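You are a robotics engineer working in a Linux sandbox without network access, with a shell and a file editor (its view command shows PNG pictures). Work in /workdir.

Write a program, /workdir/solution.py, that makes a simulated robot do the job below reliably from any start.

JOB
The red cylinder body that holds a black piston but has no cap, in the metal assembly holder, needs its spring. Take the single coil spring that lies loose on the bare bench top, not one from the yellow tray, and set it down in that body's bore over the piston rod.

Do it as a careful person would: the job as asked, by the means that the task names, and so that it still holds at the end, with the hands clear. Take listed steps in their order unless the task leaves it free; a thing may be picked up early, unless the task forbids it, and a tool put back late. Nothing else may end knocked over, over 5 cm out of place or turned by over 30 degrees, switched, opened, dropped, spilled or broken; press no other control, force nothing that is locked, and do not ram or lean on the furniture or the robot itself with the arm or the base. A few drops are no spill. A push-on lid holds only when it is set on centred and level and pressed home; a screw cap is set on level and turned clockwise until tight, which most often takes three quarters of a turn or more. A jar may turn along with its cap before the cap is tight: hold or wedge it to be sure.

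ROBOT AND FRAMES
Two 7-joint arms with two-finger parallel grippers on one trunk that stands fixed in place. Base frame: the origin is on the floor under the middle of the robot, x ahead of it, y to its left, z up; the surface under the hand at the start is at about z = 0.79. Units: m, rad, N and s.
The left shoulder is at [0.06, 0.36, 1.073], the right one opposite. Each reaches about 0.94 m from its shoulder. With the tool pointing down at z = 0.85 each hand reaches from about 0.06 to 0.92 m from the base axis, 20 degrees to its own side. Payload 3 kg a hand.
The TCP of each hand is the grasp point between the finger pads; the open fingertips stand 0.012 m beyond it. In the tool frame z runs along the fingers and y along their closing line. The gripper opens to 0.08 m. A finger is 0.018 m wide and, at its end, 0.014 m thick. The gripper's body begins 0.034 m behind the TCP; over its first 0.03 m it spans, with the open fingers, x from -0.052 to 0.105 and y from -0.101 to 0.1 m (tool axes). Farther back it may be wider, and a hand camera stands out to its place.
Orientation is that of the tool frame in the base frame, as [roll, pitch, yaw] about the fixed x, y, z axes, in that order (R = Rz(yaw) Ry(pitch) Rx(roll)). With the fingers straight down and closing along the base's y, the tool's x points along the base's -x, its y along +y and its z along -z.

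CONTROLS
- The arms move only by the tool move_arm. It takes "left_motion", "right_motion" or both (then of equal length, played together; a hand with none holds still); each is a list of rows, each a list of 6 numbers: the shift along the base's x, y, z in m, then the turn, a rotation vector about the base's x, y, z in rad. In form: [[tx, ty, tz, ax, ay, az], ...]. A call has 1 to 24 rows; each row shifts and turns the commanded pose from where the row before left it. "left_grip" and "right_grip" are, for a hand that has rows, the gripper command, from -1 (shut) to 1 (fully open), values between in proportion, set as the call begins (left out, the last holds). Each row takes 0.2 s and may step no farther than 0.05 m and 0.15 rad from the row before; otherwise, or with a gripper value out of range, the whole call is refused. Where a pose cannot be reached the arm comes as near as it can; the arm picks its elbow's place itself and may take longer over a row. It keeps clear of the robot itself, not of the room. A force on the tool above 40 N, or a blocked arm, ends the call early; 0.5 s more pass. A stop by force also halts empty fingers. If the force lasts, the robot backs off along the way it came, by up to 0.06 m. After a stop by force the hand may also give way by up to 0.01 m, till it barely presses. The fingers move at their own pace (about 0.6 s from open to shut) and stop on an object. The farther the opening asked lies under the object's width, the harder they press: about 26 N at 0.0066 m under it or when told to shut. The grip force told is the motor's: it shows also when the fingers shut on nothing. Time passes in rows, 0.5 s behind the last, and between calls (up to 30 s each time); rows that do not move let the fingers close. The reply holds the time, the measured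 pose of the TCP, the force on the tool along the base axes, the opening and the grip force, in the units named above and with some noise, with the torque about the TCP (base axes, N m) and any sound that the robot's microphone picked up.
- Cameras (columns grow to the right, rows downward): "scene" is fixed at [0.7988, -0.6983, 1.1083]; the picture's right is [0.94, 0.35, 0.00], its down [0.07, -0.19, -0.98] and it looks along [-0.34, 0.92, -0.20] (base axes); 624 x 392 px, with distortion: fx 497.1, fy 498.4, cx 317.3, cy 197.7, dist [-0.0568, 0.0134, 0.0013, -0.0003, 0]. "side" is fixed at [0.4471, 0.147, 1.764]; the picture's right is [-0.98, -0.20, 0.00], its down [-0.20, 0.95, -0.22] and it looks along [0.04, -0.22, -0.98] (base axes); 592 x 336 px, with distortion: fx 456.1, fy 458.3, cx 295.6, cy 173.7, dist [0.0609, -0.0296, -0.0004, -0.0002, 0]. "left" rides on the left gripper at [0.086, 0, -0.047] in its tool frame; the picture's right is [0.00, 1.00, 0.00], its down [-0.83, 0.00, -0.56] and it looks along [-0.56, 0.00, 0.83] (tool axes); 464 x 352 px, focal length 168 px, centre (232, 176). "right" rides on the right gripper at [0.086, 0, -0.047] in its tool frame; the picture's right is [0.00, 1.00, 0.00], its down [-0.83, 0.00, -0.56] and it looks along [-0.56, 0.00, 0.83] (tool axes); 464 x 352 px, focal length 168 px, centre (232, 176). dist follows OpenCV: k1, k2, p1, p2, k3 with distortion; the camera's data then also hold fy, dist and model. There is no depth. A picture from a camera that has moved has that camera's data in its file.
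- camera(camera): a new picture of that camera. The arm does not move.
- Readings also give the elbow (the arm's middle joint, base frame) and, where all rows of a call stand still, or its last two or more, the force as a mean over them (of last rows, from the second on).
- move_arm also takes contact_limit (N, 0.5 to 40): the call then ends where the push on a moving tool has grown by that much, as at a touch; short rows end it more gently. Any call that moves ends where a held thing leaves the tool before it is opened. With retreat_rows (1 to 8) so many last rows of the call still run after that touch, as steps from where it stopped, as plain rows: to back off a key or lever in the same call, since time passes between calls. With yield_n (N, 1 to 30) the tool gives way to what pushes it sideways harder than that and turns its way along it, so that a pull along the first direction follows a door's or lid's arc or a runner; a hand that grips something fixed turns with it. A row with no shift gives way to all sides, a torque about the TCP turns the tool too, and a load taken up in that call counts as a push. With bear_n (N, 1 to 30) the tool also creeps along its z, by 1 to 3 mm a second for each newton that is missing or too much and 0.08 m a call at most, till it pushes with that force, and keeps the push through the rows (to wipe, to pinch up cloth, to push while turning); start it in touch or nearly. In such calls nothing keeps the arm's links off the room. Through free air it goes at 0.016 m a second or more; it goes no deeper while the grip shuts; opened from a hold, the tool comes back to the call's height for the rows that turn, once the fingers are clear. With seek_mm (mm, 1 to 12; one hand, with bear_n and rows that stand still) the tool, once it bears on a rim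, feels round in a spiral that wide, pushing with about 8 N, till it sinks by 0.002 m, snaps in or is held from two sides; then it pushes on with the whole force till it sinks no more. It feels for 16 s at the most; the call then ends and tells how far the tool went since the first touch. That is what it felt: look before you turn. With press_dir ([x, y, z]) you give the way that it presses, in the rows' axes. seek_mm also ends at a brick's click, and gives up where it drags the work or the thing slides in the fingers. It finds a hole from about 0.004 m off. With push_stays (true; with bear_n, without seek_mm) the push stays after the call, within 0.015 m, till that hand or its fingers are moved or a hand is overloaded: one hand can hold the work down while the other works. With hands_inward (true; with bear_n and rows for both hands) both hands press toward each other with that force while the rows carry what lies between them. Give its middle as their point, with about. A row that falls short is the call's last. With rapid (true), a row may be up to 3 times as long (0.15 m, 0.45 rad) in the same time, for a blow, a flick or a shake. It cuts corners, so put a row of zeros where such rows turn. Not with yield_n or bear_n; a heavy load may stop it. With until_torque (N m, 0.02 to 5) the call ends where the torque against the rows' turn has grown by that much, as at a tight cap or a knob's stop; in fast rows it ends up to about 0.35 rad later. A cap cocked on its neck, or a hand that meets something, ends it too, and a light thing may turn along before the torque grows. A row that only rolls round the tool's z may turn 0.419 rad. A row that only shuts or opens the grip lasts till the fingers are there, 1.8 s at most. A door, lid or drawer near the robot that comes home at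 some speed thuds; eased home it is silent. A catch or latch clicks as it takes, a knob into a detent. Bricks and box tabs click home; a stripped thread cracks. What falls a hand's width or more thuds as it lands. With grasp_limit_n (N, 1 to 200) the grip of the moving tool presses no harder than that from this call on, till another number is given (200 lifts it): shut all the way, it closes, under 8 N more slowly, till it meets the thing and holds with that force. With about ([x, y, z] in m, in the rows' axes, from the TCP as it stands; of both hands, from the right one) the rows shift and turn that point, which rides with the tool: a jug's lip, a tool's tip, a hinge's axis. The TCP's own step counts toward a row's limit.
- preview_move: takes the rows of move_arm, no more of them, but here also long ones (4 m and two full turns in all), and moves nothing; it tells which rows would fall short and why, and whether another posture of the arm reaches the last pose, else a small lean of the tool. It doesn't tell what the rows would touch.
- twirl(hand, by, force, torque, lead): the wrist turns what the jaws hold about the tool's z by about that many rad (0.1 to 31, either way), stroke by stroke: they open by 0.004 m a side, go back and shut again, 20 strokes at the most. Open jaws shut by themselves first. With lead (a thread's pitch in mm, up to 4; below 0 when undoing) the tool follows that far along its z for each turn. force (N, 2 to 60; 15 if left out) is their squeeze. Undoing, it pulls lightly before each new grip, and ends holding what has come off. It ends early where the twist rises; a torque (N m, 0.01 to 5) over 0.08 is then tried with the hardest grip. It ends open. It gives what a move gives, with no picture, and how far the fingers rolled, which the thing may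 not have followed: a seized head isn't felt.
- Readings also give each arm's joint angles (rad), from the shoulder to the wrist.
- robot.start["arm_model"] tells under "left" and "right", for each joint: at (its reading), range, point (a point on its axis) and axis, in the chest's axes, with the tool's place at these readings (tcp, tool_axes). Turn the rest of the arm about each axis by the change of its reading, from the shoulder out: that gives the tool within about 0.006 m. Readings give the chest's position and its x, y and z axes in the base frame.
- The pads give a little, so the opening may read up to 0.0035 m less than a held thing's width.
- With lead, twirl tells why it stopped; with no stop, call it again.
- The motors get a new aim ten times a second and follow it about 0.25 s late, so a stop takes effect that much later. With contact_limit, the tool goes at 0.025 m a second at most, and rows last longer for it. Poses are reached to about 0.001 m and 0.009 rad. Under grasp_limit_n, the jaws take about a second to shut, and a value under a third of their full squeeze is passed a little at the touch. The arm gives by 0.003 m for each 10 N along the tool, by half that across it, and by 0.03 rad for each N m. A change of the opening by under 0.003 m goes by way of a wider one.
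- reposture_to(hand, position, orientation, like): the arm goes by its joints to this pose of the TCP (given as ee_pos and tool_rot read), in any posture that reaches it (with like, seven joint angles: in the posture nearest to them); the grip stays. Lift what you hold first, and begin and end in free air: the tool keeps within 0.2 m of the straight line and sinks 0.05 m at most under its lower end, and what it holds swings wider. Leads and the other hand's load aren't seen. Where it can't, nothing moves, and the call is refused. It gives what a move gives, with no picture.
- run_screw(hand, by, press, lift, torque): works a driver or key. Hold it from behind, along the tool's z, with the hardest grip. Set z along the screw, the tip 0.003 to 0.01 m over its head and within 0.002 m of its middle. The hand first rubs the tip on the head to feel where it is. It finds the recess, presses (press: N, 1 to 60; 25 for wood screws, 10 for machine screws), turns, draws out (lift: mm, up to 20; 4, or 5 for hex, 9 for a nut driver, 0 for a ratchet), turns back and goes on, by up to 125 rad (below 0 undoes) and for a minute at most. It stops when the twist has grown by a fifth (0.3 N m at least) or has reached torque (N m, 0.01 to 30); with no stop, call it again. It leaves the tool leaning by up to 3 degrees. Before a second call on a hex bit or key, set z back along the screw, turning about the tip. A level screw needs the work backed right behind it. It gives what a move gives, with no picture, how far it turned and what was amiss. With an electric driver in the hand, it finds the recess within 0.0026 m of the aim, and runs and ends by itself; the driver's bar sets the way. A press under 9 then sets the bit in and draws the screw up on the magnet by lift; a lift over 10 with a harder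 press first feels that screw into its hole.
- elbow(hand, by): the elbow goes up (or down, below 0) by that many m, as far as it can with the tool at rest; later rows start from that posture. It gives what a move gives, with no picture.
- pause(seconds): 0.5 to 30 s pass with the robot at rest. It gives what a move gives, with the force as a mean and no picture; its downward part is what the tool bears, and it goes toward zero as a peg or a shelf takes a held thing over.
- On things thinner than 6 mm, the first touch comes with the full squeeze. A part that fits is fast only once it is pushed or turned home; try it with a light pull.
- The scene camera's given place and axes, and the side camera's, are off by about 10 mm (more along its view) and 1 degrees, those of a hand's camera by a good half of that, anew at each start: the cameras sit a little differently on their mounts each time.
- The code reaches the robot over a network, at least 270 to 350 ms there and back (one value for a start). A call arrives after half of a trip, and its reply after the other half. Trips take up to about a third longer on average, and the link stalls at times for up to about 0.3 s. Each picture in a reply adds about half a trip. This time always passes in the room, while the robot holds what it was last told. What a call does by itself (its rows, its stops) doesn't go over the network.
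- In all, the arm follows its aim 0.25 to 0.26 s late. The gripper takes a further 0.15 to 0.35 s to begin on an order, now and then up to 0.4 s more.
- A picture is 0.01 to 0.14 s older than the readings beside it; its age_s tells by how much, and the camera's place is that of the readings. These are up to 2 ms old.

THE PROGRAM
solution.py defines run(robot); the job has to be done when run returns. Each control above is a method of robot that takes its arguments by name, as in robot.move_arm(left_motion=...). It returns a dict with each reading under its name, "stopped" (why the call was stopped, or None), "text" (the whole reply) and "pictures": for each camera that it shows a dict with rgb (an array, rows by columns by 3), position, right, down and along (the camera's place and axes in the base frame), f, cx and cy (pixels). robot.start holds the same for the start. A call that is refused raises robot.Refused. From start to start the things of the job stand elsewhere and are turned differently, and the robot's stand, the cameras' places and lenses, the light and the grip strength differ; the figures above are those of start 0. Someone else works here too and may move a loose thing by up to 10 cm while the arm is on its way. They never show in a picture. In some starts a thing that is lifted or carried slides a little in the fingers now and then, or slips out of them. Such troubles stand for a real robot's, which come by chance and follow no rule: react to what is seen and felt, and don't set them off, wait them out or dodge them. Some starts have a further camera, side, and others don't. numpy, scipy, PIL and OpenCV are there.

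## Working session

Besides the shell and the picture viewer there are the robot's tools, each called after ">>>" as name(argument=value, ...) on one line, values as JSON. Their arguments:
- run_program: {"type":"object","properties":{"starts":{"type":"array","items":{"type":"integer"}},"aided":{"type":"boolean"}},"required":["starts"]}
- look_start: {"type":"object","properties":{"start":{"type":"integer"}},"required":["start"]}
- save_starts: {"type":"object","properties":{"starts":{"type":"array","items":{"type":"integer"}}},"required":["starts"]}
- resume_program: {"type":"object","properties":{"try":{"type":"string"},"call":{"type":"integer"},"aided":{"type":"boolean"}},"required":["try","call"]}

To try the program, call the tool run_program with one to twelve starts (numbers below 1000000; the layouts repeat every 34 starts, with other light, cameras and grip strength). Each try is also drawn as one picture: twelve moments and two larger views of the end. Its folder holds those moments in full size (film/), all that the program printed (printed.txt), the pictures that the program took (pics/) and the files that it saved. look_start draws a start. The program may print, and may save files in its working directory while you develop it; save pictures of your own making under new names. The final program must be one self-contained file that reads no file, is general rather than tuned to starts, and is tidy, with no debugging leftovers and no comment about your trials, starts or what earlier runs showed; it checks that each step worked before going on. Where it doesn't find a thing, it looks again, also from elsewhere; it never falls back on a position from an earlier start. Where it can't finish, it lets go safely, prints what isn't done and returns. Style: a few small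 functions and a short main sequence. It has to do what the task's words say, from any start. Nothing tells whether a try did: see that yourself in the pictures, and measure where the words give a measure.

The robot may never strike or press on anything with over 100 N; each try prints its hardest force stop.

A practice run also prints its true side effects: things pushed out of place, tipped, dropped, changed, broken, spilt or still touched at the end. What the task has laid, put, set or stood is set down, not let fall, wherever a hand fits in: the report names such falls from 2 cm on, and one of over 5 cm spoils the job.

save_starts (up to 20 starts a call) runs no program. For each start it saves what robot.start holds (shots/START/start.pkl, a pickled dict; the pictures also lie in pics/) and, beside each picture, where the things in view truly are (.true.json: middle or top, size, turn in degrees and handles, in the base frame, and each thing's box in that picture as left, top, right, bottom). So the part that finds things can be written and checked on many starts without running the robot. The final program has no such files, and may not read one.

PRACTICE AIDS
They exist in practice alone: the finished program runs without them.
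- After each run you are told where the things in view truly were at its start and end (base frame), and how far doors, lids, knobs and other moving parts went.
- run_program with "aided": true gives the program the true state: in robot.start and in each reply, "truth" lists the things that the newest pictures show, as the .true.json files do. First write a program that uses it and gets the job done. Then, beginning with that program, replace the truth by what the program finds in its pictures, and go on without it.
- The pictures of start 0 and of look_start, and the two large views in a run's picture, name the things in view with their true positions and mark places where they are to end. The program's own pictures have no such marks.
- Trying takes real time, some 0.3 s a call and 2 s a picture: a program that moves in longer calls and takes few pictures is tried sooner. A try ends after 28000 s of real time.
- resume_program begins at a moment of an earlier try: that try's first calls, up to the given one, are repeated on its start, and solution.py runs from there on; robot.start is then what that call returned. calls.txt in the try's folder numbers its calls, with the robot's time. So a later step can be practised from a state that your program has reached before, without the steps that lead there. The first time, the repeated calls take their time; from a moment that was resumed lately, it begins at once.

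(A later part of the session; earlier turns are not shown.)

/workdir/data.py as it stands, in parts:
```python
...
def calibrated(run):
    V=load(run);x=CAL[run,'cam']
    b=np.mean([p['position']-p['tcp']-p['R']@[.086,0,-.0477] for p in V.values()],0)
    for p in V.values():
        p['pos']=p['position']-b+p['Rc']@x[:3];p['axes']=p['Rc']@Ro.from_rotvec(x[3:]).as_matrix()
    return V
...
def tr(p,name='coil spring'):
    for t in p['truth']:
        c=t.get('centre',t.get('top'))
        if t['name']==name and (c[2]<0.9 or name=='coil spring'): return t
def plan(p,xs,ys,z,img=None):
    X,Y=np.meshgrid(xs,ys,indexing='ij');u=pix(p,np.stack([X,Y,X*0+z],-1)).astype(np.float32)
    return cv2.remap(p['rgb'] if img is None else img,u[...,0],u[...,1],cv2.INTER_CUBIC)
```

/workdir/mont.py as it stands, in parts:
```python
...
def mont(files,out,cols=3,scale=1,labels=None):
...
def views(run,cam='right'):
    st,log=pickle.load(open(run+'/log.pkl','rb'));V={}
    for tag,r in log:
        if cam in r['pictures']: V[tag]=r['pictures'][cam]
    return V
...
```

View /workdir/v/a.png

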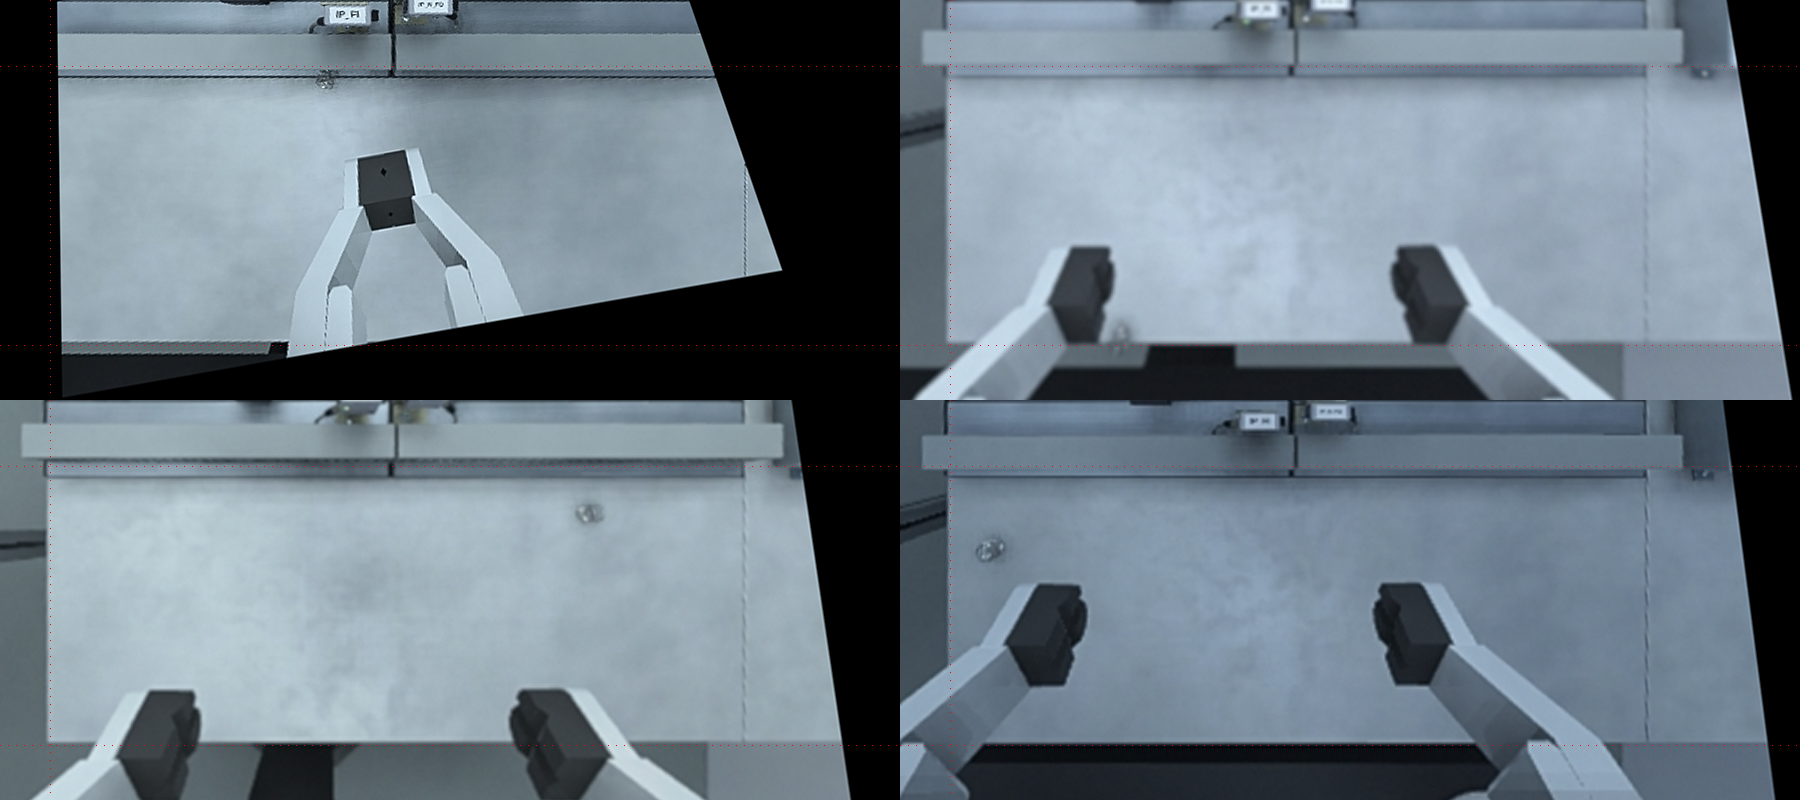

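```bash
cd /workdir; ls; cat base.py; echo ------; cat ex4.py; echo -----; cat ex5.py
```

```text
an1.py
an2.py
an3.py
an4.py
an5.py
an6.py
base.py
cal.pkl
camtab.py
data.py
ex1.py
ex2.py
ex3.py
ex4.py
ex5.py
kin.py
mont.py
ortho.py
pics
runs
shots
solution.py
start0
tab.py
v
import pickle, time
import numpy as np, cv2
from scipy.spatial.transform import Rotation as Ro
np.set_printoptions(precision=4,suppress=True,linewidth=200)
def rot(phi,th):
    x=np.array([np.cos(phi)*np.cos(th),np.sin(phi)*np.cos(th),np.sin(th)]);z=np.array([np.cos(phi)*np.sin(th),np.sin(phi)*np.sin(th),-np.cos(th)])
    return np.stack([x,np.cross(z,x),z],1)
class Dev:
    def __init__(s,robot):
        s.r=robot;s.last=robot.start;s.log=[];s.phi=np.pi;s.th=0
    def pos(s,h='right'): return np.array(s.last[h+'_ee_pos'])
    def R(s,h='right'): return Ro.from_euler('xyz',s.last[h+'_tool_rot']).as_matrix()
    def keep(s,tag,r):
        s.last={**s.last,**r};s.log.append((tag,r));return r
    def go(s,p,phi=None,th=None,tag='',step=0.04,**kw):
        phi=s.phi if phi is None else phi;th=s.th if th is None else th
        p0=s.pos();p=np.array(p,float)
        n=int(max(1,np.ceil(np.linalg.norm(p-p0)/step),np.ceil(np.hypot(phi-s.phi,th-s.th)/0.135)))
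        Rs=[s.R()]+[rot(s.phi+(phi-s.phi)*k/n,s.th+(th-s.th)*k/n) for k in range(1,n+1)]
        rows=[[*((p-p0)/n),*Ro.from_matrix(Rs[k+1]@Rs[k].T).as_rotvec()] for k in range(n)]
        rows=[[float(v) for v in r] for r in rows]
        for k in range(0,n,24):
            r=s.keep(tag+'_mv',s.r.move_arm(right_motion=rows[k:k+24],**kw))
        s.phi,s.th=phi,th
        if r['stopped']: print(tag,r['stopped'])
        return r
    def cam(s,tag,c='right'):
        return s.keep(tag,s.r.camera(camera=c))
    def save(s):
        pickle.dump((s.r.start,s.log),open('log.pkl','wb'))
def truth(r,name,zmax=0.9):
    for t in r['truth']:
        c=t.get('centre',t.get('top'))
        if t['name']==name and c[2]<zmax: return np.array(c)
def spr(d):
    return [(t['centre'],t['tilt']) for t in d.last['truth'] if t['name']=='coil spring']
def small(d,v,n=1,z=0,**kw):
    p0=d.pos()
    r=d.keep('sm',d.r.move_arm(right_motion=[[*(float(a)/1000/n for a in v),0,0,0]]*n+[[0]*6]*z,**kw))
    print('  small',np.round(v,1),'moved',(d.pos()-p0)*1000,d.pos(),r['right_ft_force'],r['right_finger_gap'],r['right_finger_force'],(r['stopped'] or '')[:20],spr(d))
def servo(d,p,tol=0.0005):
    for k in range(8):
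        e=np.array(p)-d.pos()
        if np.linalg.norm(e[:2])<tol and abs(e[2])<0.001: break
        d.keep('sv',d.r.move_arm(right_motion=[[*map(float,e*0.7),0,0,0],[0]*6]))
    print('servo',k,(d.pos()-p)*1000)
------
D=np.radians
def heading(sp,b):
    dx,dy=(sp-b)[:2];best=None
    az=np.arctan2(sp[1]+.36,sp[0]-.06)
    for ph in D(np.arange(-150,71,5)):
        w=sp[:2]-0.175*np.array([np.cos(ph),np.sin(ph)])
        bad=[0.33-np.hypot(w[0]-.06,w[1]+.36),0.2-w[0],(ph-az)*.1,dx+0.1*abs(np.sin(ph))+0.27,dy+0.1*abs(np.cos(ph))-0.31]
        c=sum(max(0,v) for v in bad)*100+abs(ph-D(10))*.3
        if best is None or c<best[0]: best=(c,ph)
    return 2*np.pi+best[1]
def run(robot):
    d=Dev(robot)
    b=truth(robot.start,'holder body bore')
    def rel(tag):
        s=spr(d)
        if not s: print(tag,'unseen');return
        H=rot(d.phi,0);print(tag,np.round(H.T@(s[0][0]-d.pos())*1000,1),s[0][1],d.last['right_finger_gap'],d.last['clock'],end=' | ')
    try:
        dl=np.array([0.35,0.5,1.2])-d.pos('left')
        r=d.keep('l',robot.move_arm(left_motion=[[*map(float,dl/12),0,0,0]]*12))
        for k,(p,ph,th) in enumerate([((.55,-.15,1.1),180,15),((.55,-.12,1.1),225,40),((.58,-.12,1.08),270,10),((.6,-.12,1.08),315,40),((.62,-.1,1.06),360,10),((.67,-.08,1.04),360,28),((.5,-.08,1.06),360,28)]):
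            d.go(p,D(ph),D(th),'c');d.cam(f'c{k}')
        sp=truth(d.last,'coil spring');th=D(28)
        d.go([*sp[:2],0.95],heading(sp,b),th,'s');d.cam('s95')
        for k in range(6):
            sp=truth(d.last,'coil spring')
            d.go([*sp[:2],0.86],heading(sp,b),th,'s');d.cam(f's86_{k}')
            if np.linalg.norm(sp-truth(d.last,'coil spring'))>0.001: continue
            d.go([*sp[:2],0.835],None,th,'s',right_grip=-0.1);d.cam(f's83_{k}')
            if np.linalg.norm(sp-truth(d.last,'coil spring'))<=0.001: break
        print('phi',np.degrees(d.phi)-360,k)
        d.go([*sp[:2],0.813],None,th,'s',step=0.008);d.cam('s81');rel('down')
        d.keep('grip',robot.move_arm(right_motion=[[0]*6],right_grip=-1,grasp_limit_n=20));d.cam('g');rel('grip')
        d.go([*sp[:2],0.85],None,th,'up',step=0.01);d.cam('h85');rel('85')
        d.go([*sp[:2],0.94],None,th,'up');d.cam('h94');rel('94')
        ph=2*np.pi+np.arctan2(b[1]+.36,b[0]-.06)
        d.go([b[0]-.03,b[1],0.94],ph,th,'b');d.cam('b94');rel('b94')
        d.go([b[0]-.015,b[1]-.005,0.90],ph,th,'b');d.cam('b90');rel('b90')
        if d.last['right_finger_gap']<0.01: return
        off=np.array(spr(d)[0][0])-d.pos();tg=[*(b-off)[:2],0.854-off[2]]
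        d.go(tg,ph,th,'b',step=0.01);d.cam('b87');rel('b87')
        off=np.array(spr(d)[0][0])-d.pos();tg=[*(b-off)[:2],0.854-off[2]]
        servo(d,tg)
        small(d,[0,0,-16],8,contact_limit=3);d.cam('in')
        d.keep('open',robot.move_arm(right_motion=[[0]*6],right_grip=-0.3))
        d.go(d.pos()+[-.01,0,.03],ph,th,'up');d.cam('done')
        d.go([b[0]-.05,b[1],0.95],ph,th,'up');d.cam('done2');print(spr(d))
    finally: d.save()
-----
D=np.radians
def heading(sp,b):
    dx,dy=(sp-b)[:2];best=None
    az=np.arctan2(sp[1]+.36,sp[0]-.06)
    for ph in D(np.arange(-150,71,5)):
        w=sp[:2]-0.175*np.array([np.cos(ph),np.sin(ph)])
        bad=[0.33-np.hypot(w[0]-.06,w[1]+.36),0.2-w[0],(ph-az)*.1,dx+0.1*abs(np.sin(ph))+0.27,dy+0.1*abs(np.cos(ph))-0.31]
        c=sum(max(0,v) for v in bad)*100+abs(ph-D(10))*.3
        if best is None or c<best[0]: best=(c,ph)
    return 2*np.pi+best[1]
def run(robot):
    d=Dev(robot)
    b=truth(robot.start,'holder body bore')
    def rel(tag):
        s=spr(d)
        if not s: print(tag,'unseen');return
        H=rot(d.phi,0);print(tag,np.round(H.T@(s[0][0]-d.pos())*1000,1),s[0][1],d.last['right_finger_gap'],d.last['clock'],end=' | ')
    try:
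        dl=np.array([0.35,0.5,1.2])-d.pos('left')
        r=d.keep('l',robot.move_arm(left_motion=[[*map(float,dl/12),0,0,0]]*12))
        for k,(p,ph,th) in enumerate([((.55,-.15,1.1),180,15),((.55,-.12,1.1),225,40),((.58,-.12,1.08),270,10),((.6,-.12,1.08),315,40),((.62,-.1,1.06),360,10),((.67,-.08,1.04),360,28),((.5,-.08,1.06),360,28)]):
            d.go(p,D(ph),D(th),'c');d.cam(f'c{k}')
        sp=truth(d.last,'coil spring');th=D(28)
        d.go([*sp[:2],0.95],heading(sp,b),th,'s');d.cam('s95')
        for k in range(6):
            sp=truth(d.last,'coil spring')
            d.go([*sp[:2],0.86],heading(sp,b),th,'s');d.cam(f's86_{k}')
            if np.linalg.norm(sp-truth(d.last,'coil spring'))>0.001: continue
            d.go([*sp[:2],0.835],None,th,'s',right_grip=-0.1);d.cam(f's83_{k}')
            if np.linalg.norm(sp-truth(d.last,'coil spring'))<=0.001: break
        print('phi',np.degrees(d.phi)-360,k)
        d.go([*sp[:2],0.808],None,th,'s',step=0.008);d.cam('s81');rel('down')
        d.keep('grip',robot.move_arm(right_motion=[[0]*6],right_grip=-1,grasp_limit_n=20));d.cam('g');rel('grip')
        d.go([*sp[:2],0.85],None,th,'up',step=0.01);d.cam('h85');rel('85')
        for z in np.arange(0.865,0.95,0.015):
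            d.go([*sp[:2],z],None,th,'up',step=0.005);d.cam('h%d'%round(z*100));rel('%.3f'%z)
            if d.last['right_finger_gap']<0.01: return
        ph=2*np.pi+np.arctan2(b[1]+.36,b[0]-.06)
        d.go([b[0]-.03,b[1],0.94],ph,th,'b');d.cam('b94');rel('b94')
        d.go([b[0]-.015,b[1]-.005,0.90],ph,th,'b');d.cam('b90');rel('b90')
        if d.last['right_finger_gap']<0.01: return
        off=np.array(spr(d)[0][0])-d.pos();tg=[*(b-off)[:2],0.854-off[2]]
        d.go(tg,ph,th,'b',step=0.01);d.cam('b87');rel('b87')
        off=np.array(spr(d)[0][0])-d.pos();tg=[*(b-off)[:2],0.854-off[2]]
        servo(d,tg)
        small(d,[0,0,-16],8,contact_limit=3);d.cam('in')
        d.keep('open',robot.move_arm(right_motion=[[0]*6],right_grip=-0.3))
        d.go(d.pos()+[-.01,0,.03],ph,th,'up');d.cam('done')
        d.go([b[0]-.05,b[1],0.95],ph,th,'up');d.cam('done2');print(spr(d))
    finally: d.save()
```

```bash
cd /workdir; cat data.py; echo ------; cat an4.py; echo -----; cat an6.py; echo ----; cat mont.py; nproc; free -g
```

```text
from base import *
import glob
def load(run):
    st,log=pickle.load(open(run+'/log.pkl','rb'));V={};L=st
    for tag,r in log:
        if 'right_ee_pos' in r: L=r
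        if 'right' in r['pictures']:
            p=dict(r['pictures']['right']);p['tcp']=np.array(L['right_ee_pos']);p['R']=Ro.from_euler('xyz',L['right_tool_rot']).as_matrix();p['gap']=L['right_finger_gap']
            p['Rc']=np.stack([p['right'],p['down'],p['along']],1);p['truth']=r.get('truth');V[tag]=p
    return V
RUNS=sorted(glob.glob('runs/006_*'))
CAL=pickle.load(open('cal.pkl','rb')) if glob.glob('cal.pkl') else {}
F=168.5;C=np.array([231.5,175.5])
def calibrated(run):
    V=load(run);x=CAL[run,'cam']
    b=np.mean([p['position']-p['tcp']-p['R']@[.086,0,-.0477] for p in V.values()],0)
    for p in V.values():
        p['pos']=p['position']-b+p['Rc']@x[:3];p['axes']=p['Rc']@Ro.from_rotvec(x[3:]).as_matrix()
    return V
def pix(p,P):
    q=(np.asarray(P)-p['pos'])@p['axes'];return q[...,:2]/q[...,2:]*F+C
def tr(p,name='coil spring'):
    for t in p['truth']:
        c=t.get('centre',t.get('top'))
        if t['name']==name and (c[2]<0.9 or name=='coil spring'): return t
def plan(p,xs,ys,z,img=None):
    X,Y=np.meshgrid(xs,ys,indexing='ij');u=pix(p,np.stack([X,Y,X*0+z],-1)).astype(np.float32)
    return cv2.remap(p['rgb'] if img is None else img,u[...,0],u[...,1],cv2.INTER_CUBIC)
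------
from data import *
from scipy.optimize import least_squares
import time
F=168.5;C=np.array([231.5,175.5])
def rays(uv): return np.c_[(uv-C)/F,np.ones(len(uv))]
def matches(a,b,z=0.81):
    K=np.array([[F,0,C[0]],[0,F,C[1]],[0,0,1]])
    def G(p): return K@p['Rc'].T@np.c_[[1,0,0],[0,1,0],np.array([0,0,z])-p['position']]
    H=G(b)@np.linalg.inv(G(a))
    ga,gb=[cv2.cvtColor(p['rgb'],cv2.COLOR_RGB2GRAY) for p in (a,b)]
    m=np.zeros_like(ga);m[8:205,8:-8]=255;m[8:270,8:70]=255;m[8:270,-70:-8]=255
    warp=lambda i:cv2.warpPerspective(i,H,ga.shape[::-1],flags=cv2.INTER_CUBIC|cv2.WARP_INVERSE_MAP)
    w=warp(gb);mm=((warp(m)>250)&(m>0)).astype(np.uint8)
    p=cv2.goodFeaturesToTrack(ga,400,0.01,5,mask=mm)
    if p is None: return np.zeros((0,3)),np.zeros((0,3))
    def norm(g):
        g=g.astype(np.float32);g=cv2.GaussianBlur(g,(0,0),0.7)-cv2.GaussianBlur(g,(0,0),6)
        return np.clip(128+40*g/(np.sqrt(cv2.GaussianBlur(g*g,(0,0),8))+4),0,255).astype(np.uint8)
    ga,w=norm(ga),norm(w)
    q,s,e=cv2.calcOpticalFlowPyrLK(ga,w,p,None,winSize=(11,11),maxLevel=2)
    r,s2,_=cv2.calcOpticalFlowPyrLK(w,ga,q,None,winSize=(11,11),maxLevel=2)
    k=(s&s2).ravel().astype(bool)&(np.linalg.norm(r-p,axis=2).ravel()<0.3)&(e.ravel()<14)
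    return rays(p[k,0]),rays(cv2.perspectiveTransform(q,H)[k,0])
def calib(P,pairs,mode='cam'):
    Ms=[(P[i],P[j],*matches(P[i],P[j])) for i,j in pairs]
    Rn=Ro.from_euler('xyz',[-34.2,0,90],degrees=True).as_matrix();tn=np.array([.0858,0,-.0477])
    pose=(lambda p:(p['Rc'],p['position'])) if mode=='cam' else (lambda p:(p['R']@Rn,p['tcp']+p['R']@tn))
    def res(x):
        out=[];dR=Ro.from_rotvec(x[3:6]).as_matrix()
        for a,b,A,B in Ms:
            (Ra,ta),(Rb,tb)=pose(a),pose(b)
            ra=A@(Ra@dR).T;rb=B@(Rb@dR).T;t=tb+Rb@x[:3]-ta-Ra@x[:3]
            na=np.cross(t,rb);nb=np.cross(t,ra)
            out.append(F*(ra*na).sum(1)/np.sqrt((((na@Ra)[:,:2])**2).sum(1)+(((nb@Rb)[:,:2])**2).sum(1)))
        return np.concatenate(out)
    x=np.zeros(6)
    for sc in (2,.25): x=least_squares(res,x,loss='cauchy',f_scale=sc,x_scale=.001).x
    e=res(x);return x,np.median(abs(e)),[len(m[2]) for m in Ms]
if __name__=='__main__':
  out={}
  for run in RUNS:
    V=load(run);P=[V[f'c{k}'] for k in range(7)];pairs=[(i,j) for i in range(7) for j in range(i+1,min(7,i+4))]
    for mode in ('cam','tool'):
        t=time.time();x,e,n=calib(P,pairs,mode);out[run,mode]=x
        print(run[-7:],mode,np.round(x[:3]*1000,2),np.round(np.degrees(x[3:]),2),round(e,3),sum(n),round(time.time()-t,1))
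  print(n);pickle.dump(out,open('cal.pkl','wb'))
-----
from data import *
from mont import mont
from scipy.ndimage import map_coordinates as mc
from scipy.optimize import minimize
def helix(g,phase,n=260):
    r,h,N,dead,hand=g;t=np.linspace(0,N,n);z=np.clip((t-dead)/(N-2*dead),0,1)
    a=phase+hand*2*np.pi*t
    return np.stack([r*np.cos(a),r*np.sin(a),(z-.5)*h],-1)
def dark(p):
    g=p['rgb'][...,1].astype(np.float32)
    c=cv2.morphologyEx(g,cv2.MORPH_CLOSE,np.ones((4,4),np.uint8),anchor=(-1,-1))
    g1=cv2.GaussianBlur(g,(0,0),.6);return np.tanh((cv2.GaussianBlur(g,(0,0),1.6)-g1)/10)
def frame(p):
    x=p['R'][:,0]*[1,1,0];x/=np.linalg.norm(x);return np.stack([x,np.cross([0,0,1],x),[0,0,1]],1)
def pts(p,g,v):
    P=helix(g,v[3])@Ro.from_rotvec([0,v[4],0]).as_matrix().T+v[:3]
    return pix(p,p['tcp']+P@frame(p).T/1000)
def score(p,im,g,v):
    u=pts(p,g,v);return mc(im,[u[:,1],u[:,0]],order=1).mean()
if __name__=='__main__':
  P=[calibrated(f'runs/006_start{s}')['h85'] for s in (11,17,20,25,27,30,31,21)];I=[dark(p) for p in P]
  best=None
  for hand in (1,-1):
   for N,dead in ((3.5,0),(4,0),(4.5,0),(4,.3),(4.5,.5),(5,.5),(5,.75),(5.5,1)):
    g=[7.9,15.8,N,dead,hand];vs=[];tot=0
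    for p,im in zip(P,I):
        c=[np.array([x,0,-14.7,ph,0]) for x in np.arange(-2,2.1,.4) for ph in np.arange(0,6.28,.4)]
        v=max(c,key=lambda v:score(p,im,g,v))
        r=minimize(lambda v:-score(p,im,g,v)+.002*(v[2]+14.7)**2,v,method='Nelder-Mead',options=dict(initial_simplex=v+np.r_[np.zeros((1,5)),np.diag([.3,.3,.5,.2,.02])],xatol=.01,fatol=1e-4));vs.append(r.x);tot-=r.fun
    print(hand,N,dead,round(tot/len(P),3))
    if best is None or tot>best[0]: best=(tot,g,vs)
  _,g,vs=best
  for it in range(3):
    g[:4]=minimize(lambda a:-sum(score(p,im,[*a,g[4]],v) for p,im,v in zip(P,I,vs)),g[:4],method='Powell').x
    vs=[minimize(lambda v:-score(p,im,g,v)+.002*(v[2]+14.7)**2,v,method='Nelder-Mead',options=dict(initial_simplex=v+np.r_[np.zeros((1,5)),np.diag([.3,.3,.5,.2,.02])],xatol=.01,fatol=1e-4)).x for p,im,v in zip(P,I,vs)]
  print(g);ims=[]
  for p,im,v in zip(P,I,vs):
    print(np.round(v,2),round(score(p,im,g,v),2),np.round(frame(p).T@(tr(p)['centre']-p['tcp'])*1000,1),tr(p)['yaw']-np.degrees(np.arctan2(p['R'][1,0],p['R'][0,0]))-np.degrees(v[3]))
    u=pts(p,g,v);c=u.mean(0).round().astype(int)-28
    o=cv2.resize(p['rgb'][c[1]:c[1]+56,c[0]:c[0]+56,::-1],None,fx=7,fy=7,interpolation=cv2.INTER_LANCZOS4)
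    for q in u: cv2.circle(o,tuple(((q-c+.5)*7).astype(int)),1,(0,0,255),-1)
    ims.append(o)
  mont(ims,'v/a.png',4,1)
----
import sys,cv2,numpy as np
def mont(files,out,cols=3,scale=1,labels=None):
    ims=[cv2.imread(f) if isinstance(f,str) else f for f in files]
    ims=[cv2.resize(i,None,fx=scale,fy=scale,interpolation=cv2.INTER_CUBIC) for i in ims]
    h=max(i.shape[0] for i in ims);w=max(i.shape[1] for i in ims)
    R=(len(ims)+cols-1)//cols
    M=np.zeros((R*h,cols*w,3),np.uint8)
    for k,i in enumerate(ims):
        i=i.copy()
        if labels: cv2.putText(i,str(labels[k]),(3,14),0,0.5,(0,255,255),1)
        M[k//cols*h:k//cols*h+i.shape[0],k%cols*w:k%cols*w+i.shape[1]]=i
    cv2.imwrite(out,M)
import pickle
def views(run,cam='right'):
    st,log=pickle.load(open(run+'/log.pkl','rb'));V={}
    for tag,r in log:
        if cam in r['pictures']: V[tag]=r['pictures'][cam]
    return V
def crop(p,x,y,w=50): return np.ascontiguousarray(p['rgb'][y-w:y+w,x-w:x+w,::-1])
2
               total        used        free      shared  buff/cache   available
Mem:               3           0           3           0           0           3
Swap:              0           0           0
```

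```bash
cd /workdir; python -c "
from mont import *
V=views('runs/006_start11')
print(list(V))
ks=['c0','c2','c4','c5','c6','s95','s86_0','s83_0','h85','b94','b90','b87']
mont([V[k]['rgb'][...,::-1] for k in ks],'v/a.png',4,1,ks)
"; cat shots/0/pics/*side*.true.json 2>/dev/null | head -c 3000; ls shots/0 shots/0/pics
```

```text
['c0', 'c1', 'c2', 'c3', 'c4', 'c5', 'c6', 's95', 's86_0', 's83_0', 's81', 'g', 'h85', 'h94', 'b94', 'b90', 'b87', 'in', 'done', 'done2']
{"time_s": 0.0, "things": [{"name": "coil spring", "centre": [0.421, 0.099, 0.798], "size": [0.017, 0.017, 0.017], "yaw": 52.0, "tilt": 0, "foot_top_z": [0.79, 0.807]}, {"name": "holder body bore", "top": [0.772, -0.095, 0.82], "size": [0.02, 0.02], "yaw": -90.0}, {"name": "wide-bore cylinder body", "centre": [0.631, 0.268, 0.972], "size": [0.04, 0.04, 0.025], "yaw": 10.0, "tilt": 0, "foot_top_z": [0.959, 0.984]}, {"name": "workpiece pallet", "centre": [0.685, 0.3, 0.947], "size": [0.125, 0.171, 0.036], "yaw": -90.0, "tilt": 0, "foot_top_z": [0.929, 0.965], "box": [90, 291, 177, 350]}, {"name": "fallen cylinder cap", "centre": [0.666, -0.162, 0.795], "size": [0.04, 0.04, 0.01], "yaw": -70.0, "tilt": 180, "foot_top_z": [0.79, 0.8], "box": [223, 110, 241, 127]}, {"name": "workpiece pallet", "centre": [0.858, 0.3, 0.947], "size": [0.125, 0.171, 0.036], "yaw": -90.0, "tilt": 0, "foot_top_z": [0.929, 0.965], "box": [-13, 272, 106, 351]}, {"name": "wide-bore cylinder body", "centre": [0.772, -0.095, 0.829], "size": [0.04, 0.04, 0.025], "yaw": -75.0, "tilt": 0, "foot_top_z": [0.817, 0.842], "box": [164, 122, 184, 141]}, {"name": "wide piston", "centre": [0.772, -0.095, 0.831], "size": [0.019, 0.019, 0.023], "yaw": -90.0, "tilt": 0, "foot_top_z": [0.82, 0.843], "box": [170, 128, 178, 135]}, {"name": "spring shuttle",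 "centre": [0.805, -0.314, 0.81], "moves": "slides", "axis": [0.0, -1.0, 0.0], "now": 0.0, "shut_open": [0.0, 0.069], "box": [172, 34, 196, 70]}, {"name": "left clamp knob", "centre": [0.863, 0.193, 0.805], "handles": [[0.87, 0.187, 0.81]], "moves": "turns", "axis": [0.0, 0.0, 1.0], "pivot": [0.861, 0.195, 0.79], "now": 0.0, "shut_open": [0.0, 90.0], "box": [89, 246, 109, 262]}, {"name": "right clamp knob", "centre": [0.87, 0.142, 0.805], "handles": [[0.878, 0.14, 0.81]], "moves": "turns", "axis": [0.0, 0.0, 1.0], "pivot": [0.866, 0.142, 0.79], "now": 0.0, "shut_open": [0.0, 90.0], "box": [97, 226, 114, 241]}, {"name": "cap feed button", "centre": [0.54, -0.595, 0.84], "handles": [[0.54, -0.595, 0.845]], "moves": "slides", "axis": [0.0, 0.0, -1.0], "now": -0.0, "shut_open": [0.0, 0.004]}, {"name": "belt switch", "centre": [0.603, -0.595, 0.849], "handles": [[0.603, -0.595, 0.855]], "moves": "turns", "axis": [0.0, 0.0, -1.0], "pivot": [0.603, -0.595, 0.835], "now": 0.0, "shut_open": [-50.0, 50.0]}]}shots/0:
pics
start.pkl

shots/0/pics:
000_left.json
000_left.png
000_left.true.json
000_right.json
000_right.png
000_right.true.json
000_scene.json
000_scene.png
000_scene.true.json
000_side.json
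000_side.png
000_side.true.json
```

View /workdir/v/a.png

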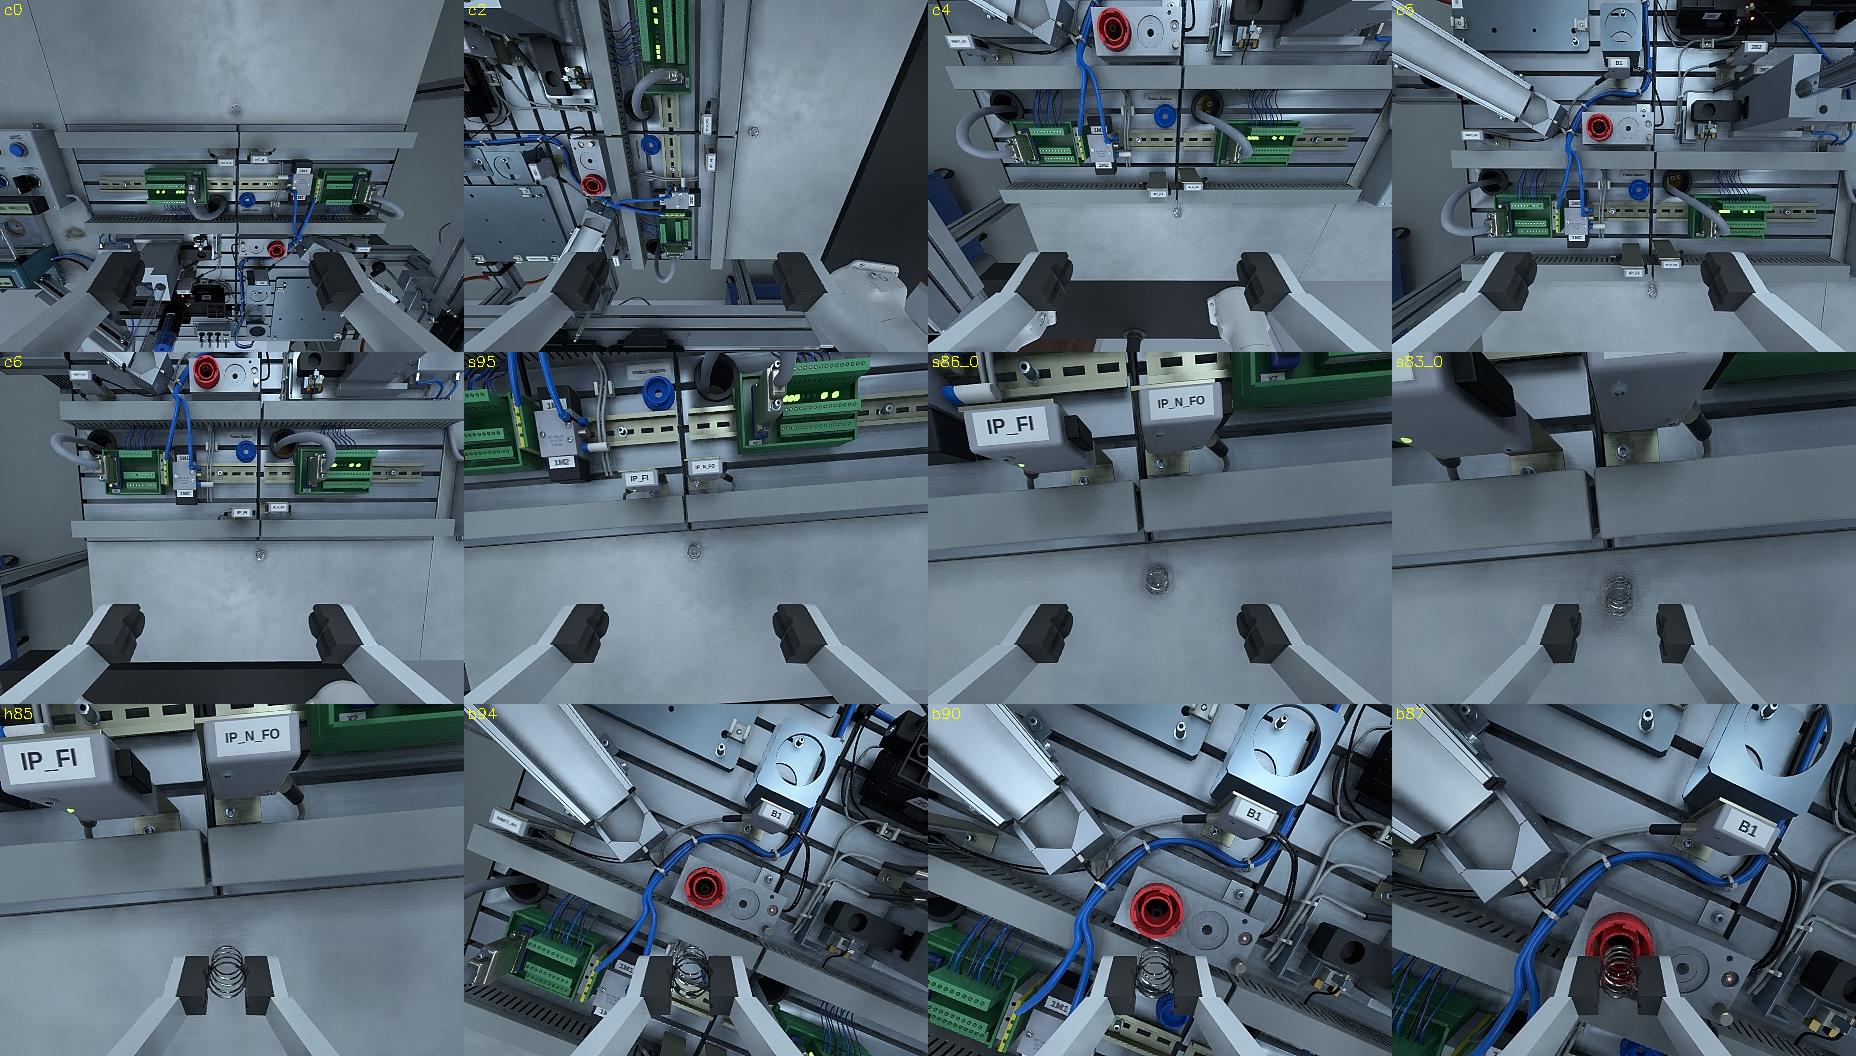

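View /workdir/start0/pics/000_side.png

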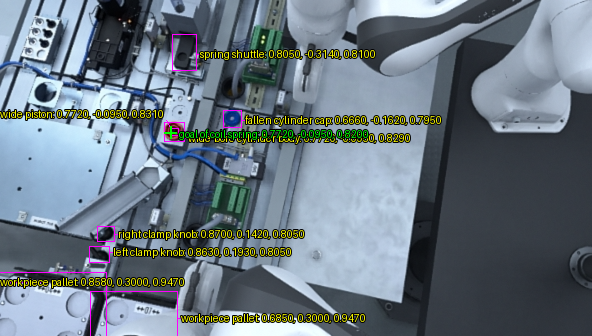

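```bash
cd /workdir; cat > t1.py <<'E'
from data import *
from mont import mont
ims=[];lab=[]
for s in (11,21,25,3,17,30):
    V=calibrated(f'runs/006_start{s}');b=tr(V['c5'],'holder body bore')['top']
    for k in ('c5','b94','b90','done','done2'):
        if k not in V: ims.append(np.zeros((300,300,3),np.uint8));lab.append('');continue
        g=np.arange(-150,150)*.0002
        ims.append(np.ascontiguousarray(plan(V[k],b[0]-g,b[1]-g,0.842)[...,::-1]));lab.append(f'{s}{k}')
mont(ims,'v/a.png',5,1,lab)
E
python t1.py
```

```text
(no output)
```

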